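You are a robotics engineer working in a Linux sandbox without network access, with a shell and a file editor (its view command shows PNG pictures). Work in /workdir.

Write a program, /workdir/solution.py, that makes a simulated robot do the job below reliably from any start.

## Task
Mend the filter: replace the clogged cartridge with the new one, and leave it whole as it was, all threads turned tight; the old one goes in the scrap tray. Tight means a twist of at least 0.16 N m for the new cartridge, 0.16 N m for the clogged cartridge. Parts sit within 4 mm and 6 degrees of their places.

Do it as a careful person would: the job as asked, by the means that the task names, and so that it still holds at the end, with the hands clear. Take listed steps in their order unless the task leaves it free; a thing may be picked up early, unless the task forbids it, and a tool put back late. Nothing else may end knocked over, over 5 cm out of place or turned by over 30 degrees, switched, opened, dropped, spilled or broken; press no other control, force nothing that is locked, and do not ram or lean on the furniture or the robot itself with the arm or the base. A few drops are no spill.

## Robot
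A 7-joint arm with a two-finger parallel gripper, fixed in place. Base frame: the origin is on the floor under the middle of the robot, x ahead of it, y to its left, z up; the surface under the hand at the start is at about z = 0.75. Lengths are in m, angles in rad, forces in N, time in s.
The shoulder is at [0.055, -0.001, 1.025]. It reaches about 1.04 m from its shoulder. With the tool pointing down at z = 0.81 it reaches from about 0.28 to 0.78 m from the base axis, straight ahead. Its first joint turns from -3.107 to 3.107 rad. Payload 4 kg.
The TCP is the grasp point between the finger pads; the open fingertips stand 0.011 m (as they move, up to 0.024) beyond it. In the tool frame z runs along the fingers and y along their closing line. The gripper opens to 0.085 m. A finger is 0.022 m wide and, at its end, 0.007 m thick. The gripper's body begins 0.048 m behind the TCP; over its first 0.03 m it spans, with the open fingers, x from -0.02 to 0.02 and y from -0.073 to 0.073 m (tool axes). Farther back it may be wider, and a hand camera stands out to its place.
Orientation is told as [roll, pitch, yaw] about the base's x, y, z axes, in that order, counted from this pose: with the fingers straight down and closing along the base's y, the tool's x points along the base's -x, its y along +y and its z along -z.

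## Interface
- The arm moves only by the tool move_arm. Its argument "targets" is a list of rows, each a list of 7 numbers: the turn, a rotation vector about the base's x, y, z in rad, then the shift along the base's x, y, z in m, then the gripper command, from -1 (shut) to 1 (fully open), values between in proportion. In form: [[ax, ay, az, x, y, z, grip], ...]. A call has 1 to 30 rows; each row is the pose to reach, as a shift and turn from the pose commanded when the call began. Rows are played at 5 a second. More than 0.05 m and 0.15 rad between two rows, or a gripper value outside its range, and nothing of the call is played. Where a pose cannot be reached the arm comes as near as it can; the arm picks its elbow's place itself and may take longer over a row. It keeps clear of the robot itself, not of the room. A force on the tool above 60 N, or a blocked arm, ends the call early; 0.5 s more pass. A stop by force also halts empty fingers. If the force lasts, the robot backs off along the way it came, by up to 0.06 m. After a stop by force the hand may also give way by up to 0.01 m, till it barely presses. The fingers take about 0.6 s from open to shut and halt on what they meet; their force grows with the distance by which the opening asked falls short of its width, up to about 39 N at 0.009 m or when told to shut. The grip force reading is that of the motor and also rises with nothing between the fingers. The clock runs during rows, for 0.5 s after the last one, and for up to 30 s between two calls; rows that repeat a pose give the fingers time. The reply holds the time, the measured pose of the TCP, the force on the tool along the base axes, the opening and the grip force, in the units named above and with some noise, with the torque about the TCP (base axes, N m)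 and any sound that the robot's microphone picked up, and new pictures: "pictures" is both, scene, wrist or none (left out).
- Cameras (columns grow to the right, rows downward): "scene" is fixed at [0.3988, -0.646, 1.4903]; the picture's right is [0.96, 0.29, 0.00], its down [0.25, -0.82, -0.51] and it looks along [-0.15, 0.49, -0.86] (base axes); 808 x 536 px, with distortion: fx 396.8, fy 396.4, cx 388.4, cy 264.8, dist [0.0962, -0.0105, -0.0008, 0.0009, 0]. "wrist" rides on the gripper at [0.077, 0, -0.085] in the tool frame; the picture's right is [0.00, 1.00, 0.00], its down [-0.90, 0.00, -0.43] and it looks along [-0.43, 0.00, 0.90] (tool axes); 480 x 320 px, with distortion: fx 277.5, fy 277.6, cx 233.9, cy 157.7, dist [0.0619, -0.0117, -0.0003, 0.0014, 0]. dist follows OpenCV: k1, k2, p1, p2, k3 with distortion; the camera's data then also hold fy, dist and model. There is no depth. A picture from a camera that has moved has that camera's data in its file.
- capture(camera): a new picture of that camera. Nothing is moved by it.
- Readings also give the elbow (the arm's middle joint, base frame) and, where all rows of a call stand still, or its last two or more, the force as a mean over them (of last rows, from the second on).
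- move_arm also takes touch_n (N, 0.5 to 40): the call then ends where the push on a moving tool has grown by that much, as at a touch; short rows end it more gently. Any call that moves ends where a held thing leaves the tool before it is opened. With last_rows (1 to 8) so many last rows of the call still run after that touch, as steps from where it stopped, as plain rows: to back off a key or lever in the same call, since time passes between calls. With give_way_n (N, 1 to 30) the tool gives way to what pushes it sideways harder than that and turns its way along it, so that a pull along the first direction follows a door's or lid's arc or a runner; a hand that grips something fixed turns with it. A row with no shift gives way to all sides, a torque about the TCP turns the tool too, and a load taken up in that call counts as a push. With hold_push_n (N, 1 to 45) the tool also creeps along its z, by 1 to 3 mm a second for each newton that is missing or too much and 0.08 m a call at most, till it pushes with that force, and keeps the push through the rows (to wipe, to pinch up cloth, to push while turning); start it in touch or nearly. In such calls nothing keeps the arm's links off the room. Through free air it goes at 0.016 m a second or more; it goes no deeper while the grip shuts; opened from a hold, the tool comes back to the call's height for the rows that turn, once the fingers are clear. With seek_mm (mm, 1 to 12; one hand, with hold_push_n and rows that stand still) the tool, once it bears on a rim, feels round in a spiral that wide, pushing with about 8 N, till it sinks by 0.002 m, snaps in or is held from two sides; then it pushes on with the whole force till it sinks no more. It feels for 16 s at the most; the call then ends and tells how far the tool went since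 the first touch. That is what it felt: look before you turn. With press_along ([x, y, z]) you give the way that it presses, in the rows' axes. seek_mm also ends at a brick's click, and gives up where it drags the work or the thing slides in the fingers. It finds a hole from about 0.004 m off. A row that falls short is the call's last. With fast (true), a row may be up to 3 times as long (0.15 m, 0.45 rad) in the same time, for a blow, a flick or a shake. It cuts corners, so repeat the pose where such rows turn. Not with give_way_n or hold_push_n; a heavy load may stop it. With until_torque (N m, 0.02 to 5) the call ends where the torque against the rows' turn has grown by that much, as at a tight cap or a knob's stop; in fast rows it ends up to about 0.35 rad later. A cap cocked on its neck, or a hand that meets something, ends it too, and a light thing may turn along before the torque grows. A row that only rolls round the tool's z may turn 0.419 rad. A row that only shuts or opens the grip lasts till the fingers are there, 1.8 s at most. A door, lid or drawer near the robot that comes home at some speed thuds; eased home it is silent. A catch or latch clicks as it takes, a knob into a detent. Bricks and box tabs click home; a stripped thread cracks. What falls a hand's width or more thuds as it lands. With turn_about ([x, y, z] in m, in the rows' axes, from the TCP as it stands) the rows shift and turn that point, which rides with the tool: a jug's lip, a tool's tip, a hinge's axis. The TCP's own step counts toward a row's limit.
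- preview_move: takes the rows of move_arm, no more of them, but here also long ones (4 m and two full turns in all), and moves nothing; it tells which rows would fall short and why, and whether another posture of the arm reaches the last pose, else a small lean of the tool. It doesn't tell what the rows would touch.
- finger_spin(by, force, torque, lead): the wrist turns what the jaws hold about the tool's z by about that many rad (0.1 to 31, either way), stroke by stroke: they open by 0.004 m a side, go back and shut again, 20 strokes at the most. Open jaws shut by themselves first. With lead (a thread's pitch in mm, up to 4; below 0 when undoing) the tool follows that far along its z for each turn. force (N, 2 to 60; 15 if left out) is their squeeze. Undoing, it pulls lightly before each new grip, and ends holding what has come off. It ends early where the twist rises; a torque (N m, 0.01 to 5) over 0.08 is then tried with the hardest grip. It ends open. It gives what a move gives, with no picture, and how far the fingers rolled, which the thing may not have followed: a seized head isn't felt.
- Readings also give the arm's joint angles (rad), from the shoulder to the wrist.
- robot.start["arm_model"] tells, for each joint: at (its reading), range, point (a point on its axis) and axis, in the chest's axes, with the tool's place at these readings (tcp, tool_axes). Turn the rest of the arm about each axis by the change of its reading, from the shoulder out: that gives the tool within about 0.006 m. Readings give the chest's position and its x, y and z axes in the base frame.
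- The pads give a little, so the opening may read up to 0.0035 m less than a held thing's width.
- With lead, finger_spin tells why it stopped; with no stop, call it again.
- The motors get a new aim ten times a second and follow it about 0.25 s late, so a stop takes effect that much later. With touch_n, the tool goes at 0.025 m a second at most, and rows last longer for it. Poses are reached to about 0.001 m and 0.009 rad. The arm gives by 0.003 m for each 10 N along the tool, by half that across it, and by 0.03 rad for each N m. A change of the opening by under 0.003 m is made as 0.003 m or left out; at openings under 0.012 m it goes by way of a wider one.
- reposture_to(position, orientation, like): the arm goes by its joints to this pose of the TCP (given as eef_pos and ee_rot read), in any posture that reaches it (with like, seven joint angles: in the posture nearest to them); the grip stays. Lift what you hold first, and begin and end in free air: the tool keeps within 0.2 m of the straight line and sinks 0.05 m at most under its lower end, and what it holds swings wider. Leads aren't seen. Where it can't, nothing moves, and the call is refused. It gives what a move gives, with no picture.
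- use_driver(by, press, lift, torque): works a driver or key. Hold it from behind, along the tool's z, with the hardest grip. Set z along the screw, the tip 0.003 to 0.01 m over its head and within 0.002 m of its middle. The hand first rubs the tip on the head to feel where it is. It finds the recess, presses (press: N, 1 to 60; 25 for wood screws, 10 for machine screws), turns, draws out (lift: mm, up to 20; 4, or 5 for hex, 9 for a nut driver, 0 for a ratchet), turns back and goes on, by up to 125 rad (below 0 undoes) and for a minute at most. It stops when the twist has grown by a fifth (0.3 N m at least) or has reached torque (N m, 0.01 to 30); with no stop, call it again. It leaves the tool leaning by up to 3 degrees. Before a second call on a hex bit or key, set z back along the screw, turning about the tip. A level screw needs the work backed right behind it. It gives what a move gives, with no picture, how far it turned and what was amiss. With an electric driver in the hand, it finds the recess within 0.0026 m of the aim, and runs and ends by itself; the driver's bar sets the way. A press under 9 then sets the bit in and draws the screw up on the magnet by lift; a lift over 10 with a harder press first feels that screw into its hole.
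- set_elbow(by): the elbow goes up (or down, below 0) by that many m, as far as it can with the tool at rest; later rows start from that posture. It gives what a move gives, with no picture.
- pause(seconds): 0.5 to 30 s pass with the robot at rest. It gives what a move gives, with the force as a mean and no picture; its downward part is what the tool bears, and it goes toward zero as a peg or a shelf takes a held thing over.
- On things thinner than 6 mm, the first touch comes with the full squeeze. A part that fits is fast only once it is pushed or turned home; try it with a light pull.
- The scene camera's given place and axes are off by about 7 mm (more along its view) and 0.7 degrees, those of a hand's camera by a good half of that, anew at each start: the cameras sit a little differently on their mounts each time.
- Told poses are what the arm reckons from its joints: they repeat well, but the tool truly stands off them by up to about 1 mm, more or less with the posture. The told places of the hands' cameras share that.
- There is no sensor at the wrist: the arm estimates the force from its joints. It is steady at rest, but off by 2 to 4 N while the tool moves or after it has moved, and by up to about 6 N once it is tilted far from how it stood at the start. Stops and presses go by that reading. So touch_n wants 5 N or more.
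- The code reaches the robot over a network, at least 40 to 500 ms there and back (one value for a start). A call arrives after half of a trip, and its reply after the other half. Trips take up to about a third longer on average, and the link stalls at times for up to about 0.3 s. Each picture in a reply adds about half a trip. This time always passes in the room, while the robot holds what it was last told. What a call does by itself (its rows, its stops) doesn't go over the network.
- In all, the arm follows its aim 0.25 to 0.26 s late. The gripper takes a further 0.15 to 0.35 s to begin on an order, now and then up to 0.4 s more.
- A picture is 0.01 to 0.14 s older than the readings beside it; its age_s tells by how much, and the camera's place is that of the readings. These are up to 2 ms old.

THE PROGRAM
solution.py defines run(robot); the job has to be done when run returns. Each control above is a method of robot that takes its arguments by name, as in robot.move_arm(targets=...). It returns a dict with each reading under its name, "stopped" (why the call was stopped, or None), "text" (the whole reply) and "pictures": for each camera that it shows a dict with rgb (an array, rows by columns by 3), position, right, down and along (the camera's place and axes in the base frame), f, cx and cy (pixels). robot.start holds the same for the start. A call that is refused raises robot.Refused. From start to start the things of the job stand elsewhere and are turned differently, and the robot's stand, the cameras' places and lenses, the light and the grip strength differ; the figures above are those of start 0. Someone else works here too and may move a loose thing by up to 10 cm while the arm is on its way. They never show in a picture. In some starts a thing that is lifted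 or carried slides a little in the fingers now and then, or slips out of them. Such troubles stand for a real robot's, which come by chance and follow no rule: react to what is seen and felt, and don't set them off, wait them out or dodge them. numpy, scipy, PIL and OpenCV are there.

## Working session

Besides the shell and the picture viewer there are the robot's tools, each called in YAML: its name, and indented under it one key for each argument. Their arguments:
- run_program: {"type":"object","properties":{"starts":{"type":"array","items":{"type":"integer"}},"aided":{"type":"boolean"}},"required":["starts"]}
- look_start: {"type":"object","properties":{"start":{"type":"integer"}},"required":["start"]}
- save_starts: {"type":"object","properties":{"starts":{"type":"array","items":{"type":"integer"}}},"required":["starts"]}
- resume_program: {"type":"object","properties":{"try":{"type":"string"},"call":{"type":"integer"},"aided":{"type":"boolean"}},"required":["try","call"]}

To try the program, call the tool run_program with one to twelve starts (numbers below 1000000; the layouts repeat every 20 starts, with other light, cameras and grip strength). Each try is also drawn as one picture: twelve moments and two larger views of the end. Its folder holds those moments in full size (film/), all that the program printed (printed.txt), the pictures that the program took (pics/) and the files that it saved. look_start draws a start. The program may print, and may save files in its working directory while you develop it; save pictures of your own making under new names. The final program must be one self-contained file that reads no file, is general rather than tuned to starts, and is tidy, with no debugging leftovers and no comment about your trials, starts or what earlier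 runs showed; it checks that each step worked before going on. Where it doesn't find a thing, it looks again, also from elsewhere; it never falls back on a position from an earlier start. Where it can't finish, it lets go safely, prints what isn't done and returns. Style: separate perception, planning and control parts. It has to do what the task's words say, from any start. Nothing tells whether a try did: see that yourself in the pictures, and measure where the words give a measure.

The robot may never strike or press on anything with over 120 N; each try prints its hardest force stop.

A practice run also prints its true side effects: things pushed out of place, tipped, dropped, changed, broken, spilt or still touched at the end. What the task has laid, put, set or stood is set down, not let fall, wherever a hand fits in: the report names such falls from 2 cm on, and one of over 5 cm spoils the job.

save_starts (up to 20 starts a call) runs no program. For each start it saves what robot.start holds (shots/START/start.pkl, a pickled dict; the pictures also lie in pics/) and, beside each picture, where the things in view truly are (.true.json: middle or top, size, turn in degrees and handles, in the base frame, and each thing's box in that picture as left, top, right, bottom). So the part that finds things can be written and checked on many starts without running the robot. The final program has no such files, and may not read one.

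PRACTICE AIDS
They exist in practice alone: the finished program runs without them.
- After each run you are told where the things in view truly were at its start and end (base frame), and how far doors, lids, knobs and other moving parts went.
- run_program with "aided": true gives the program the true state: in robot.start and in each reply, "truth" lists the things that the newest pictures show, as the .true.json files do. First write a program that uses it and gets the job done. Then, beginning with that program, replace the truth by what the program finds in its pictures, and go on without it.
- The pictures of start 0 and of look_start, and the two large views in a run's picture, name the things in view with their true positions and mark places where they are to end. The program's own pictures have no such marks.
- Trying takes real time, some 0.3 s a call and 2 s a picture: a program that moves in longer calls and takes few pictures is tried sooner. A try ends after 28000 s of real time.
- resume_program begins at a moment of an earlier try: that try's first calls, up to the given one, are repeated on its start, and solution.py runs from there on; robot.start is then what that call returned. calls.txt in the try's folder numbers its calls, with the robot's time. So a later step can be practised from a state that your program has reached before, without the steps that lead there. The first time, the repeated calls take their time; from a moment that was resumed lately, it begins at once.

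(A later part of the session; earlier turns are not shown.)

run_program:
  starts: [1020,1021,1022,1023,1024,1025,1026,1027,1028,1029]

```text
start 1020: the program ran to its end; ended at 537 s after 148 calls; force stops 0; side effects: none; picture: runs/058_start1020/film.png
truly, at the start (base frame, m): clay filter pot middle [0.302, -0.512, 0.82], turned -135.0 degrees; clay filter lid middle [0.302, -0.512, 0.908], turned -135.0 degrees; new cartridge middle [0.133, -0.656, 0.776], turned 54.0 degrees; scrap tray top [0.032, -0.588, 0.754], turned -134.0 degrees; scrap tray middle [0.032, -0.588, 0.767], turned -134.0 degrees
truly, at the end (base frame, m): clay filter lid middle [0.302, -0.512, 0.908], turned -138.0 degrees; clogged cartridge middle [0.033, -0.589, 0.807], turned 79.0 degrees; scrap tray top [0.032, -0.588, 0.754], turned -134.0 degrees; leaflet middle [0.454, -0.703, 0.883], turned -130.0 degrees; scrap tray middle [0.032, -0.588, 0.767], turned -134.0 degrees
Done.

start 1021: the program ran to its end; ended at 518 s after 132 calls; force stops 0; side effects: none; picture: runs/058_start1021/film.png
truly, at the start (base frame, m): clay filter pot middle [0.421, -0.49, 0.82], turned -142.0 degrees; clay filter lid middle [0.421, -0.49, 0.908], turned -142.0 degrees; new cartridge middle [0.279, -0.831, 0.776], turned -179.0 degrees; scrap tray top [0.189, -0.548, 0.754], turned -141.0 degrees; scrap tray middle [0.189, -0.548, 0.767], turned -141.0 degrees
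truly, at the end (base frame, m): clay filter pot middle [0.421, -0.49, 0.82], turned -142.0 degrees; clay filter lid middle [0.422, -0.49, 0.908], turned -142.0 degrees; clogged cartridge middle [0.191, -0.549, 0.807], turned 60.0 degrees; scrap tray top [0.189, -0.548, 0.754], turned -141.0 degrees; scrap tray middle [0.189, -0.548, 0.767], turned -141.0 degrees; leaflet middle [0.682, -0.706, 0.883], turned -128.0 degrees
Done.

start 1022: the program ran to its end; ended at 531 s after 130 calls; force stops 0; side effects: none; picture: runs/058_start1022/film.png
truly, at the start (base frame, m): clay filter pot middle [0.599, -0.196, 0.82], turned -140.0 degrees; clay filter lid middle [0.599, -0.196, 0.908], turned -140.0 degrees; new cartridge middle [0.629, -0.487, 0.776], turned 174.0 degrees; scrap tray top [0.45, -0.486, 0.754], turned -83.0 degrees
truly, at the end (base frame, m): clay filter pot middle [0.599, -0.196, 0.82], turned -140.0 degrees; clay filter lid middle [0.599, -0.196, 0.908], turned -139.0 degrees; clogged cartridge middle [0.45, -0.485, 0.807], turned 56.0 degrees; scrap tray top [0.45, -0.486, 0.754], turned -83.0 degrees; leaflet middle [0.882, -0.162, 0.883], turned -98.0 degrees; scrap tray middle [0.45, -0.486, 0.767], turned -83.0 degrees
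Done.

start 1023: the program ran to its end; ended at 646 s after 169 calls; force stops 0; side effects: none; picture: runs/058_start1023/film.png
truly, at the start (base frame, m): clay filter pot middle [0.349, -0.485, 0.82], turned -146.0 degrees; clay filter lid middle [0.349, -0.485, 0.908], turned -146.0 degrees; new cartridge middle [0.281, -0.696, 0.776], turned -148.0 degrees; scrap tray top [0.135, -0.598, 0.754], turned -144.0 degrees
truly, at the end (base frame, m): clay filter pot middle [0.349, -0.484, 0.82], turned -146.0 degrees; clay filter lid middle [0.349, -0.484, 0.908], turned -147.0 degrees; clogged cartridge middle [0.137, -0.599, 0.807], turned 72.0 degrees; scrap tray top [0.135, -0.598, 0.754], turned -144.0 degrees; scrap tray middle [0.135, -0.598, 0.767], turned -144.0 degrees; leaflet middle [0.624, -0.636, 0.883], turned -135.0 degrees
Done.

start 1024: the program ran to its end; ended at 531 s after 133 calls; force stops 0; side effects: none; picture: runs/058_start1024/film.png
truly, at the start (base frame, m): clay filter pot middle [0.247, -0.523, 0.82], turned 161.0 degrees; clay filter lid middle [0.247, -0.523, 0.908], turned 161.0 degrees; new cartridge middle [0.183, -0.764, 0.776], turned 103.0 degrees; scrap tray top [0.006, -0.622, 0.754], turned -134.0 degrees; scrap tray middle [0.006, -0.622, 0.767], turned -134.0 degrees
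truly, at the end (base frame, m): clay filter lid middle [0.246, -0.523, 0.908], turned 161.0 degrees; clogged cartridge middle [0.008, -0.624, 0.807], turned 20.0 degrees; scrap tray top [0.006, -0.622, 0.754], turned -134.0 degrees; leaflet middle [0.532, -0.661, 0.883], turned -139.0 degrees; scrap tray middle [0.006, -0.622, 0.767], turned -134.0 degrees
Done.

start 1025: the program ran to its end; ended at 637 s after 169 calls; force stops 0; side effects: none; picture: runs/058_start1025/film.png
truly, at the start (base frame, m): clay filter pot middle [0.382, -0.487, 0.82], turned -115.0 degrees; clay filter lid middle [0.382, -0.487, 0.908], turned -115.0 degrees; new cartridge middle [0.312, -0.723, 0.776], turned -127.0 degrees; scrap tray top [0.159, -0.62, 0.754], turned -121.0 degrees
truly, at the end (base frame, m): clay filter pot middle [0.382, -0.488, 0.82], turned -115.0 degrees; clay filter lid middle [0.382, -0.487, 0.908], turned -115.0 degrees; clogged cartridge middle [0.162, -0.619, 0.807], turned 103.0 degrees; scrap tray top [0.159, -0.62, 0.754], turned -121.0 degrees; leaflet middle [0.603, -0.668, 0.883], turned -140.0 degrees; scrap tray middle [0.159, -0.62, 0.767], turned -121.0 degrees
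Done.

start 1026: the program ran to its end; ended at 566 s after 147 calls; force stops 0; side effects: none; picture: runs/058_start1026/film.png
truly, at the start (base frame, m): clay filter pot middle [0.371, -0.398, 0.82], turned -149.0 degrees; clay filter lid middle [0.371, -0.398, 0.908], turned -149.0 degrees; new cartridge middle [0.206, -0.663, 0.776], turned -85.0 degrees; scrap tray top [0.069, -0.487, 0.754], turned -160.0 degrees; scrap tray middle [0.069, -0.487, 0.767], turned -160.0 degrees
truly, at the end (base frame, m): clay filter pot middle [0.371, -0.397, 0.82], turned -149.0 degrees; clay filter lid middle [0.372, -0.397, 0.908], turned -149.0 degrees; clogged cartridge middle [0.071, -0.487, 0.807], turned 55.0 degrees; scrap tray top [0.069, -0.487, 0.754], turned -160.0 degrees; leaflet middle [0.527, -0.649, 0.883], turned -133.0 degrees; scrap tray middle [0.069, -0.487, 0.767], turned -160.0 degrees
Done.

start 1027: the program ran to its end; ended at 601 s after 146 calls; force stops 0; side effects: none; picture: runs/058_start1027/film.png
truly, at the start (base frame, m): clay filter pot middle [0.255, -0.589, 0.82], turned 165.0 degrees; clay filter lid middle [0.255, -0.589, 0.908], turned 165.0 degrees; new cartridge middle [0.005, -0.759, 0.776], turned -32.0 degrees; scrap tray top [0.011, -0.563, 0.754], turned 163.0 degrees; scrap tray middle [0.011, -0.563, 0.767], turned 163.0 degrees
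truly, at the end (base frame, m): clay filter lid middle [0.256, -0.589, 0.908], turned 165.0 degrees; clogged cartridge middle [0.013, -0.565, 0.807], turned 17.0 degrees; scrap tray top [0.011, -0.563, 0.754], turned 163.0 degrees; leaflet middle [0.361, -0.882, 0.883], turned 178.0 degrees; scrap tray middle [0.011, -0.563, 0.767], turned 163.0 degrees
Done.

start 1028: the program ran to its end; ended at 522 s after 133 calls; force stops 0; side effects: none; picture: runs/058_start1028/film.png
truly, at the start (base frame, m): clay filter pot middle [0.285, -0.373, 0.82], turned 176.0 degrees; clay filter lid middle [0.285, -0.373, 0.908], turned 176.0 degrees; new cartridge middle [0.176, -0.59, 0.776], turned 20.0 degrees; scrap tray top [0.026, -0.477, 0.754], turned -127.0 degrees
truly, at the end (base frame, m): clay filter pot middle [0.284, -0.374, 0.82], turned 177.0 degrees; clay filter lid middle [0.284, -0.373, 0.908], turned 176.0 degrees; clogged cartridge middle [0.029, -0.478, 0.807], turned 24.0 degrees; scrap tray top [0.026, -0.477, 0.754], turned -127.0 degrees; leaflet middle [0.515, -0.615, 0.883], turned -127.0 degrees; scrap tray middle [0.026, -0.477, 0.767], turned -127.0 degrees
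Done.

start 1029: the program ran to its end; ended at 504 s after 131 calls; force stops 0; side effects: none; picture: runs/058_start1029/film.png
truly, at the start (base frame, m): clay filter pot middle [0.347, -0.421, 0.82], turned 179.0 degrees; clay filter lid middle [0.347, -0.421, 0.908], turned 179.0 degrees; new cartridge middle [0.219, -0.68, 0.776], turned -2.0 degrees; scrap tray top [0.088, -0.518, 0.754], turned -157.0 degrees; scrap tray middle [0.088, -0.518, 0.767], turned -157.0 degrees
truly, at the end (base frame, m): clay filter pot middle [0.347, -0.421, 0.82], turned 179.0 degrees; clay filter lid middle [0.347, -0.421, 0.908], turned 179.0 degrees; clogged cartridge middle [0.089, -0.52, 0.807], turned 30.0 degrees; scrap tray top [0.088, -0.518, 0.754], turned -157.0 degrees; scrap tray middle [0.088, -0.518, 0.767], turned -157.0 degrees
Done.
```

run_program:
  starts: [1030,1031,1032,1033,1034,1035,1036,1037,1038,1039]

```text
start 1030: the program ran to its end; ended at 562 s after 136 calls; force stops 0; side effects: none; picture: runs/059_start1030/film.png
truly, at the start (base frame, m): clay filter pot middle [0.351, -0.305, 0.82], turned -169.0 degrees; clay filter lid middle [0.351, -0.305, 0.908], turned -169.0 degrees; new cartridge middle [0.246, -0.648, 0.776], turned 24.0 degrees; scrap tray top [0.134, -0.426, 0.754], turned -121.0 degrees; scrap tray middle [0.134, -0.426, 0.767], turned -121.0 degrees
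truly, at the end (base frame, m): clay filter pot middle [0.351, -0.305, 0.82], turned -169.0 degrees; clay filter lid middle [0.35, -0.307, 0.908], turned -169.0 degrees; clogged cartridge middle [0.135, -0.425, 0.807], turned 43.0 degrees; scrap tray top [0.134, -0.426, 0.754], turned -121.0 degrees; scrap tray middle [0.134, -0.426, 0.767], turned -121.0 degrees; leaflet middle [0.598, -0.583, 0.883], turned -132.0 degrees
Done.

start 1031: the program ran to its end; ended at 550 s after 134 calls; force stops 0; side effects: none; picture: runs/059_start1031/film.png
truly, at the start (base frame, m): clay filter pot middle [0.247, -0.379, 0.82], turned -133.0 degrees; clay filter lid middle [0.247, -0.379, 0.908], turned -133.0 degrees; new cartridge middle [0.148, -0.68, 0.776], turned 131.0 degrees; scrap tray top [0.068, -0.515, 0.754], turned -147.0 degrees
truly, at the end (base frame, m): clay filter pot middle [0.247, -0.379, 0.82], turned -133.0 degrees; clay filter lid middle [0.248, -0.379, 0.908], turned -133.0 degrees; clogged cartridge middle [0.069, -0.511, 0.807], turned 83.0 degrees; scrap tray top [0.068, -0.515, 0.754], turned -147.0 degrees; scrap tray middle [0.068, -0.515, 0.767], turned -147.0 degrees
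Done.

start 1032: the program ran to its end; ended at 591 s after 144 calls; force stops 0; side effects: none; picture: runs/059_start1032/film.png
truly, at the start (base frame, m): clay filter pot middle [0.37, -0.506, 0.82], turned -158.0 degrees; clay filter lid middle [0.37, -0.506, 0.908], turned -158.0 degrees; new cartridge middle [0.255, -0.706, 0.776], turned -122.0 degrees; scrap tray top [0.077, -0.538, 0.754], turned -132.0 degrees; scrap tray middle [0.077, -0.538, 0.767], turned -132.0 degrees
truly, at the end (base frame, m): clay filter pot middle [0.37, -0.506, 0.82], turned -158.0 degrees; clay filter lid middle [0.369, -0.506, 0.908], turned -158.0 degrees; clogged cartridge middle [0.079, -0.538, 0.807], turned 34.0 degrees; scrap tray top [0.077, -0.538, 0.754], turned -132.0 degrees; leaflet middle [0.636, -0.642, 0.883], turned -127.0 degrees; scrap tray middle [0.077, -0.538, 0.767], turned -132.0 degrees
Done.

start 1033: the program ran to its end; ended at 652 s after 182 calls; force stops 0; side effects: none; picture: runs/059_start1033/film.png
truly, at the start (base frame, m): clay filter pot middle [0.343, -0.446, 0.82], turned -112.0 degrees; clay filter lid middle [0.343, -0.446, 0.908], turned -112.0 degrees; new cartridge middle [0.228, -0.682, 0.776], turned 0.0 degrees; scrap tray top [0.107, -0.554, 0.754], turned -112.0 degrees; scrap tray middle [0.107, -0.554, 0.767], turned -112.0 degrees
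truly, at the end (base frame, m): clay filter pot middle [0.342, -0.445, 0.82], turned -112.0 degrees; clay filter lid middle [0.342, -0.445, 0.908], turned -113.0 degrees; clogged cartridge middle [0.109, -0.552, 0.807], turned 121.0 degrees; scrap tray top [0.107, -0.554, 0.754], turned -112.0 degrees; leaflet middle [0.595, -0.585, 0.883], turned -137.0 degrees; scrap tray middle [0.107, -0.554, 0.767], turned -112.0 degrees
Done.

start 1034: the program ran to its end; ended at 589 s after 153 calls; force stops 0; side effects: none; picture: runs/059_start1034/film.png
truly, at the start (base frame, m): clay filter pot middle [0.546, 0.413, 0.82], turned -81.0 degrees; clay filter lid middle [0.546, 0.413, 0.908], turned -81.0 degrees; new cartridge middle [0.879, 0.306, 0.776], turned -25.0 degrees; scrap tray top [0.696, 0.177, 0.754], turned -140.0 degrees; scrap tray middle [0.696, 0.177, 0.767], turned -140.0 degrees
truly, at the end (base frame, m): clay filter pot middle [0.546, 0.413, 0.82], turned -81.0 degrees; clay filter lid middle [0.545, 0.413, 0.908], turned -82.0 degrees; clogged cartridge middle [0.695, 0.179, 0.807], turned 121.0 degrees; scrap tray top [0.695, 0.177, 0.754], turned -140.0 degrees; scrap tray middle [0.695, 0.177, 0.767], turned -140.0 degrees; leaflet middle [0.822, 0.645, 0.883], turned -41.0 degrees
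Done.

start 1035: the program ran to its end; ended at 513 s after 130 calls; force stops 0; side effects: none; picture: runs/059_start1035/film.png
truly, at the start (base frame, m): clay filter pot middle [0.269, -0.51, 0.82], turned -169.0 degrees; clay filter lid middle [0.269, -0.51, 0.908], turned -169.0 degrees; new cartridge middle [0.133, -0.748, 0.776], turned 53.0 degrees; scrap tray top [-0.004, -0.595, 0.754], turned -122.0 degrees
truly, at the end (base frame, m): clay filter pot middle [0.269, -0.511, 0.82], turned -169.0 degrees; clay filter lid middle [0.269, -0.511, 0.908], turned -164.0 degrees; clogged cartridge middle [-0.003, -0.595, 0.807], turned 45.0 degrees; scrap tray top [-0.004, -0.595, 0.754], turned -122.0 degrees; leaflet middle [0.52, -0.628, 0.883], turned -136.0 degrees; scrap tray middle [-0.004, -0.595, 0.767], turned -122.0 degrees
Done.

start 1036: the program ran to its end; ended at 513 s after 132 calls; force stops 0; side effects: none; picture: runs/059_start1036/film.png
truly, at the start (base frame, m): clay filter pot middle [0.423, -0.416, 0.82], turned 173.0 degrees; clay filter lid middle [0.423, -0.416, 0.908], turned 173.0 degrees; new cartridge middle [0.271, -0.778, 0.776], turned 70.0 degrees; scrap tray top [0.216, -0.608, 0.754], turned -172.0 degrees
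truly, at the end (base frame, m): clay filter pot middle [0.422, -0.416, 0.82], turned 173.0 degrees; clay filter lid middle [0.424, -0.416, 0.908], turned 172.0 degrees; clogged cartridge middle [0.217, -0.61, 0.807], turned 28.0 degrees; scrap tray top [0.216, -0.608, 0.754], turned -172.0 degrees; scrap tray middle [0.216, -0.608, 0.767], turned -172.0 degrees; leaflet middle [0.553, -0.749, 0.883], turned -137.0 degrees
Done.

start 1037: the program ran to its end; ended at 504 s after 133 calls; force stops 0; side effects: none; picture: runs/059_start1037/film.png
truly, at the start (base frame, m): clay filter pot middle [0.494, -0.093, 0.82], turned -40.0 degrees; clay filter lid middle [0.494, -0.093, 0.908], turned -40.0 degrees; new cartridge middle [0.53, -0.324, 0.776], turned 169.0 degrees; scrap tray top [0.342, -0.455, 0.754], turned -88.0 degrees; leaflet middle [0.757, -0.247, 0.883], turned -89.0 degrees
truly, at the end (base frame, m): clay filter pot middle [0.494, -0.093, 0.82], turned -40.0 degrees; clay filter lid middle [0.495, -0.093, 0.908], turned -40.0 degrees; clogged cartridge middle [0.343, -0.455, 0.807], turned 158.0 degrees; leaflet middle [0.757, -0.247, 0.883], turned -89.0 degrees
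Done.

start 1038: the program ran to its end; ended at 524 s after 130 calls; force stops 0; side effects: none; picture: runs/059_start1038/film.png
truly, at the start (base frame, m): clay filter pot middle [0.41, -0.504, 0.82], turned -158.0 degrees; clay filter lid middle [0.41, -0.504, 0.908], turned -158.0 degrees; new cartridge middle [0.313, -0.759, 0.776], turned 9.0 degrees; scrap tray top [0.195, -0.635, 0.754], turned -150.0 degrees
truly, at the end (base frame, m): clay filter pot middle [0.409, -0.504, 0.82], turned -159.0 degrees; clay filter lid middle [0.409, -0.505, 0.908], turned -160.0 degrees; clogged cartridge middle [0.197, -0.636, 0.807], turned 42.0 degrees; scrap tray top [0.195, -0.635, 0.754], turned -150.0 degrees; leaflet middle [0.609, -0.745, 0.883], turned -126.0 degrees; scrap tray middle [0.195, -0.635, 0.767], turned -150.0 degrees
Done.

start 1039: the program ran to its end; ended at 547 s after 132 calls; force stops 0; side effects: none; picture: runs/059_start1039/film.png
truly, at the start (base frame, m): clay filter pot middle [0.309, -0.432, 0.82], turned -129.0 degrees; clay filter lid middle [0.309, -0.432, 0.908], turned -129.0 degrees; new cartridge middle [0.191, -0.769, 0.776], turned 151.0 degrees; scrap tray top [0.118, -0.56, 0.754], turned 158.0 degrees; scrap tray middle [0.118, -0.56, 0.767], turned 158.0 degrees
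truly, at the end (base frame, m): clay filter pot middle [0.309, -0.432, 0.82], turned -129.0 degrees; clay filter lid middle [0.308, -0.431, 0.908], turned -129.0 degrees; clogged cartridge middle [0.119, -0.56, 0.807], turned 90.0 degrees; scrap tray top [0.118, -0.56, 0.754], turned 158.0 degrees; scrap tray middle [0.118, -0.56, 0.767], turned 158.0 degrees; leaflet middle [0.61, -0.658, 0.883], turned -136.0 degrees
Done.
```

```bash
cd /workdir && python - <<'E'
import cv2,glob,numpy as np
ims=[]
for d in sorted(glob.glob('runs/05[89]_start*')):
    P=sorted(glob.glob(d+'/pics/*_wrist.png'))
    im=cv2.resize(cv2.imread(P[-4]),(216,144),interpolation=cv2.INTER_AREA); cv2.putText(im,d[-4:],(3,14),0,0.5,(0,255,0),1); ims.append(im)
    C=[l.split()[-1] for l in open(d+'/calls.txt')]
    s=''.join({'capture':'c','move_arm':'m','finger_spin':'S'}.get(c,'') for c in C)
    import re
    print(d[-4:],len(P),[m.start() for m in re.finditer('mcmcmcmc',s)][1:],s.count('S'),end=' | ')
cv2.imwrite('dev/a.png',np.vstack([np.hstack(ims[i:i+5]) for i in range(0,20,5)]))
E
cmp solution.py final_v2.py && echo same
```

```text
1020 31 [] 12 | 1021 27 [] 13 | 1022 27 [] 12 | 1023 35 [] 12 | 1024 27 [] 12 | 1025 36 [110] 12 | 1026 31 [] 12 | 1027 30 [] 12 | 1028 27 [] 12 | 1029 27 [] 12 | 1030 27 [] 12 | 1031 27 [] 12 | 1032 30 [] 12 | 1033 41 [72, 153] 12 | 1034 31 [] 12 | 1035 27 [] 12 | 1036 27 [] 12 | 1037 27 [] 12 | 1038 27 [] 13 | 1039 27 [] 13 | same
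```

View /workdir/dev/a.png

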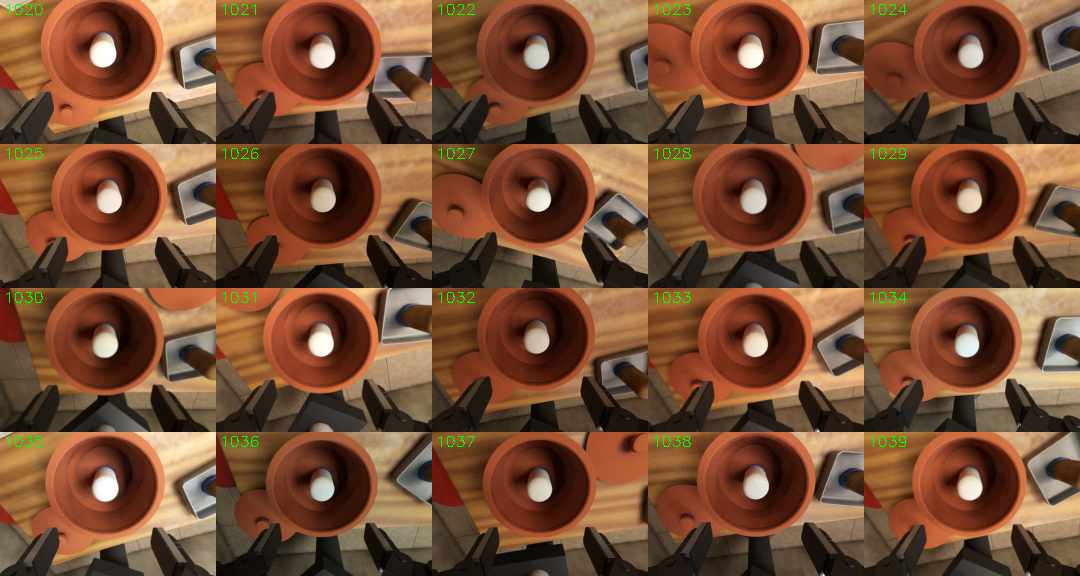

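```bash
cd /workdir && python - <<'E'
import cv2,glob,numpy as np
rows=[]
for n,a,b in (('1020',7,17),('1023',7,17),('1023',17,27),('1025',17,27),('1033',13,23),('1033',28,38)):
    P=sorted(glob.glob(f'runs/05[89]_start{n}/pics/*_wrist.png'))[a:b]
    r=[cv2.resize(cv2.imread(p),(132,88),interpolation=cv2.INTER_AREA) for p in P]
    cv2.putText(r[0],n,(3,14),0,0.5,(0,255,0),1); rows.append(np.hstack(r))
cv2.imwrite('dev/a.png',np.vstack(rows))
E
```

```text
(no output)
```

View /workdir/dev/a.png

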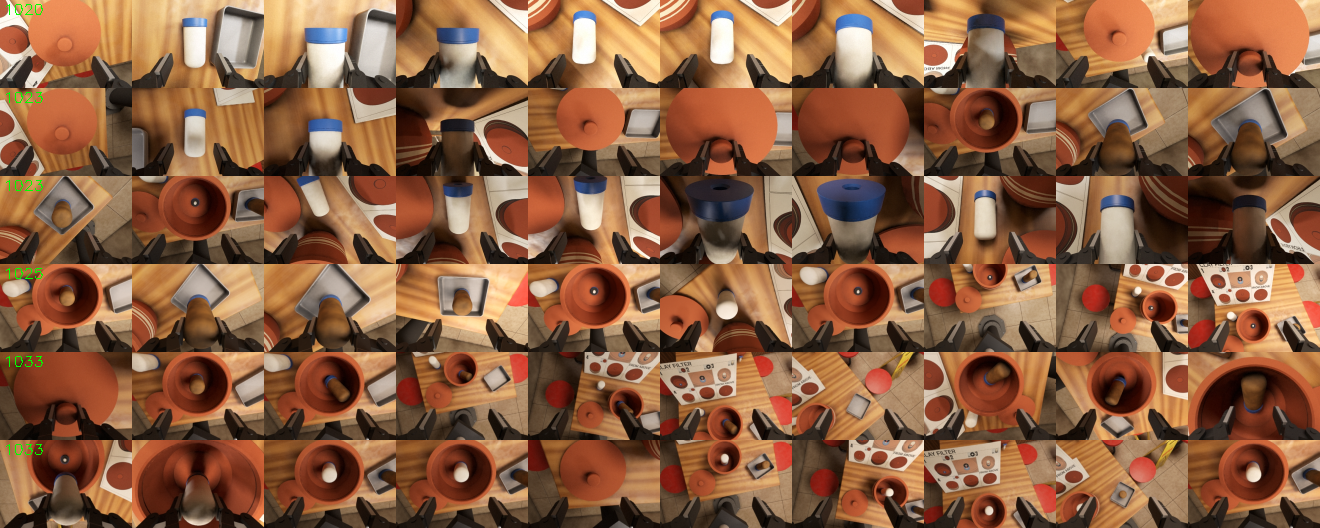

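```bash
cd /workdir && sed -n 17,38p runs/058_start1023/calls.txt | awk '{printf "%s:%s:%s ",$1,$2,substr($4,1,3)}'; echo; sed -n 96,106p runs/058_start1025/calls.txt | awk '{printf "%s:%s:%s ",$1,$2,substr($4,1,3)}'; echo;  sed -n '60,70p;144,153p' runs/059_start1033/calls.txt | awk '{printf "%s:%s:%s ",$1,$2,substr($4,1,3)}'
cat > solution.py <<'E'
def run(robot):
    r = robot.start
    print(r['eef_pos'], r['ee_rot'], r['force'], r['grip_width'], r['stopped'])
    for cam in ('wrist', 'scene'):
        print([(t['name'], t.get('centre'), t.get('tilt'), t.get('foot_top_z')) for t in robot.capture(camera=cam)['truth'] if 'new' in t['name'] and 'centre' in t])
E
```

```text
17:47.1:mov 18:49.6:set 19:55.5:mov 20:58.2:mov 21:58.7:cap 22:61.2:mov 23:64.6:mov 24:67.1:mov 25:69.3:mov 26:69.7:cap 27:77.0:mov 28:83.2:mov 29:83.7:cap 30:85.5:mov 31:88.5:mov 32:90.4:mov 33:92.5:mov 34:94.5:mov 35:100.0:mov 36:100.5:cap 37:102.8:mov 38:106.3:mov 
96:358.1:mov 97:358.5:cap 98:360.6:mov 99:363.6:mov 100:364.1:cap 101:366.0:mov 102:369.2:mov 103:369.6:cap 104:372.1:mov 105:375.5:mov 106:378.2:mov 
60:240.3:mov 61:247.3:fin 62:249.1:mov 63:250.5:mov 64:257.5:fin 65:259.3:mov 66:260.7:mov 67:274.7:fin 68:276.9:mov 69:279.4:mov 70:281.8:mov 144:581.1:cap 145:582.6:mov 146:582.7:cap 147:584.1:mov 148:587.1:mov 149:587.3:cap 150:589.3:mov 151:592.4:mov 152:594.6:mov 153:596.1:mov 
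```

resume_program:
  try: "058_start1023"
  call: 31
  aided: true

```text
start 1023: the program ran to its end; ended at 90 s after 2 calls; force stops 0; side effects: cf candle is still touched; picture: runs/060_start1023/film.png
truly, at the start (base frame, m): clay filter pot middle [0.349, -0.485, 0.82], turned -146.0 degrees; clay filter lid middle [0.349, -0.485, 0.908], turned -146.0 degrees; new cartridge middle [0.281, -0.696, 0.776], turned -148.0 degrees; scrap tray top [0.135, -0.598, 0.754], turned -144.0 degrees
truly, at the end (base frame, m): clay filter pot middle [0.349, -0.485, 0.82], turned -146.0 degrees; clay filter lid middle [0.349, -0.485, 0.908], turned -146.0 degrees; new cartridge middle [0.509, -0.504, 0.804], turned 44.0 degrees; scrap tray top [0.135, -0.598, 0.754], turned -144.0 degrees; leaflet middle [0.624, -0.636, 0.883], turned -135.0 degrees; scrap tray middle [0.135, -0.598, 0.767], turned -144.0 degrees
[0.5143, -0.4917, 0.799] [0.005, -1.04, -1.977] [1.1, -3.0, 0.9] 0.0496 stopped in row 10: the force on the tool changed by as much as was asked; the commanded pose now lies on the row's line, as far along as the tool got
[('new cartridge', [0.509, -0.504, 0.804], 0, [0.75, 0.857])]
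[('new cartridge', [0.509, -0.504, 0.804], 0, [0.75, 0.857])]
```

resume_program:
  try: "058_start1023"
  call: 34
  aided: true

```text
start 1023: the program ran to its end; ended at 96 s after 2 calls; force stops 0; side effects: none; picture: runs/061_start1023/film.png
truly, at the start (base frame, m): clay filter pot middle [0.349, -0.485, 0.82], turned -146.0 degrees; clay filter lid middle [0.349, -0.485, 0.908], turned -146.0 degrees; new cartridge middle [0.281, -0.696, 0.776], turned -148.0 degrees; scrap tray top [0.135, -0.598, 0.754], turned -144.0 degrees
truly, at the end (base frame, m): clay filter pot middle [0.349, -0.485, 0.82], turned -146.0 degrees; clay filter lid middle [0.349, -0.485, 0.908], turned -146.0 degrees; new cartridge middle [0.509, -0.504, 0.803], turned 44.0 degrees; scrap tray top [0.135, -0.598, 0.754], turned -144.0 degrees; leaflet middle [0.624, -0.636, 0.883], turned -135.0 degrees; scrap tray middle [0.135, -0.598, 0.767], turned -144.0 degrees
[0.5341, -0.444, 0.8295] [0.005, -1.04, -1.977] [1.0, -3.4, -0.5] 0.0851 None
[('new cartridge', [0.509, -0.504, 0.803], 0, [0.75, 0.857])]
[('new cartridge', [0.509, -0.504, 0.803], 0, [0.75, 0.857])]
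```

```bash
cd /workdir && cp solution.py dev/probe.py && cp final_v2.py solution.py
```

```text
(no output)
```

```bash
cd /workdir && cp dev/probe.py solution.py
```

```text
(no output)
```

resume_program:
  try: "058_start1023"
  call: 35
  aided: true

```text
start 1023: the program ran to its end; ended at 102 s after 2 calls; force stops 0; side effects: none; picture: runs/062_start1023/film.png
truly, at the start (base frame, m): clay filter pot middle [0.349, -0.485, 0.82], turned -146.0 degrees; clay filter lid middle [0.349, -0.485, 0.908], turned -146.0 degrees; new cartridge middle [0.281, -0.696, 0.776], turned -148.0 degrees; scrap tray top [0.135, -0.598, 0.754], turned -144.0 degrees
truly, at the end (base frame, m): clay filter pot middle [0.349, -0.485, 0.82], turned -146.0 degrees; clay filter lid middle [0.349, -0.485, 0.908], turned -146.0 degrees; new cartridge middle [0.509, -0.504, 0.803], turned 44.0 degrees; scrap tray top [0.135, -0.598, 0.754], turned -144.0 degrees; scrap tray middle [0.135, -0.598, 0.767], turned -144.0 degrees; leaflet middle [0.624, -0.636, 0.883], turned -135.0 degrees
[0.3485, -0.4847, 1.0237] [-0.002, 0.004, 2.25] [-0.5, 0.5, -1.2] 0.0851 None
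[('new cartridge', [0.509, -0.504, 0.803], 0, [0.75, 0.857])]
[('new cartridge', [0.509, -0.504, 0.803], 0, [0.75, 0.857])]
```

```bash
cd /workdir && cp final_v2.py solution.py; python - <<'E'
import cv2,glob,numpy as np
F=sorted(glob.glob('runs/058_start1023/film/*.png')); print([f.split('/')[-1] for f in F])
cv2.imwrite('dev/a.png',np.vstack([np.hstack([cv2.resize(cv2.imread(f),(303,201),interpolation=cv2.INTER_AREA) for f in F[i:i+4]]) for i in (2,6)]))
E
```

```text
['00_0s.png', '01_24s.png', '02_56s.png', '03_77s.png', '04_94s.png', '05_118s.png', '06_196s.png', '07_296s.png', '08_350s.png', '09_414s.png', '10_559s.png', '11_646s.png']
```

View /workdir/dev/a.png

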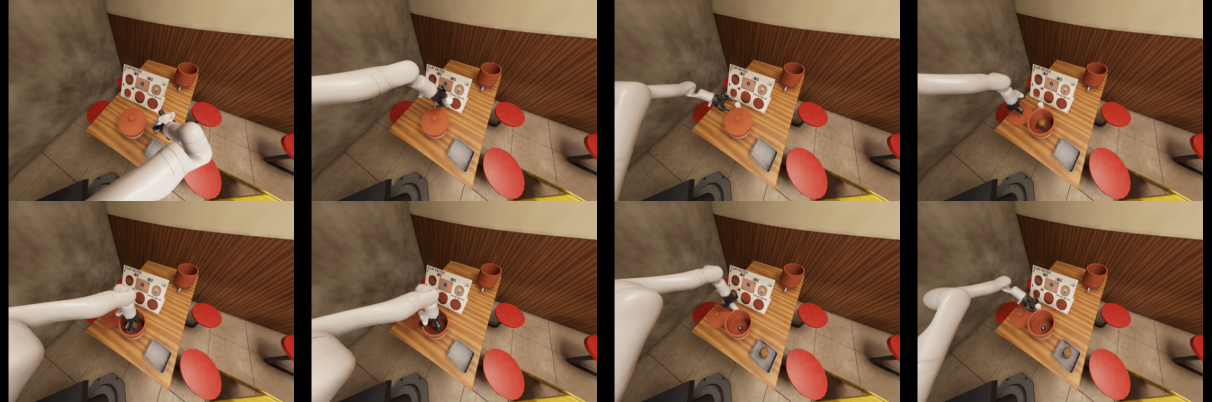

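```bash
cd /workdir && cmp solution.py final_v2.py && echo same; wc -l solution.py; python3 -m py_compile solution.py && echo ok; grep -nE "open\(|pickle|truth|imwrite|\.save\(|np\.load|TODO|debug" solution.py | head; ls; ls -d tries/* 2>/dev/null | tail -30
```

```text
same
2104 solution.py
ok
__pycache__
dev
final_v1.py
final_v2.py
pics
runs
shots
solution.py
src
src_v1
src_v2
src_v3
src_v4
src_v5
start0
```

```bash
cd /workdir && sed -n 1,60p solution.py; grep -niE "start [0-9]|trial|earlier run|tries showed|practice" solution.py | head; ls runs | tail -25
```

```text
"""Replace the clogged cartridge of a clay water filter.

The new cartridge is stood upright, the lid is set aside, the clogged cartridge is
unscrewed and stood in the scrap tray, the new one is screwed on tight and the lid
is put back.  The file has four parts: geometry, perception, planning and control.
"""
from contextlib import suppress
from copy import copy
from dataclasses import dataclass, replace
from itertools import product

import cv2
import numpy as np
from scipy.optimize import least_squares
from scipy.spatial.transform import Rotation

# =============================================================================
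# Geometry
# =============================================================================

TABLE_Z = 0.75
UP = np.array([0.0, 0.0, 1.0])
TOOL_DOWN = np.diag([-1.0, 1.0, -1.0])
MAX_OPENING = 0.085

SHOULDER = np.array([0.055, 0.0, 1.025])
UPPER_ARM, FOREARM, HAND_LENGTH = 0.421, 0.314, 0.309
MAX_REACH = 0.722                       # from the shoulder to the wrist
CAMERA_AT = np.array([0.077, 0.0, -0.085])
CAMERA_AXIS = np.array([-0.431, 0.0, 0.902])
CAMERA_SLANT = np.arcsin(0.431)


def unit(v):
    return v / np.maximum(np.linalg.norm(v, axis=-1, keepdims=True), 1e-12)


def wrap(angle):
    return (angle + np.pi) % (2 * np.pi) - np.pi


def turn(rotvec):
    return Rotation.from_rotvec(rotvec).as_matrix()


def turn_between(a, b):
    """Rotation vector, in base axes, that takes orientation a to orientation b."""
    return Rotation.from_matrix(b @ a.T).as_rotvec()


def bearing(angle):
    angle = np.asarray(angle, float)
    return np.stack([np.cos(angle), np.sin(angle), np.zeros_like(angle)], -1)


def at_height(xy, z):
    xy = np.asarray(xy, float)[..., :2]
    return np.concatenate([xy, np.broadcast_to(z, xy.shape[:-1])[..., None]], -1)


515:            trial = start.moved(amounts @ freedoms)
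516:            return np.concatenate([misfit(v, e, trial) for v, e in zip(views, edges)])
650:            trial = start.moved(x[6:] @ SLIDE)
651:            return np.concatenate([misfit(v, e, trial, x[:6]) * e[3] for v, e in zip(views, edges)])
057_start431
057_start438
058_start1020
058_start1021
058_start1022
058_start1023
058_start1024
058_start1025
058_start1026
058_start1027
058_start1028
058_start1029
059_start1030
059_start1031
059_start1032
059_start1033
059_start1034
059_start1035
059_start1036
059_start1037
059_start1038
059_start1039
060_start1023
061_start1023
062_start1023
```

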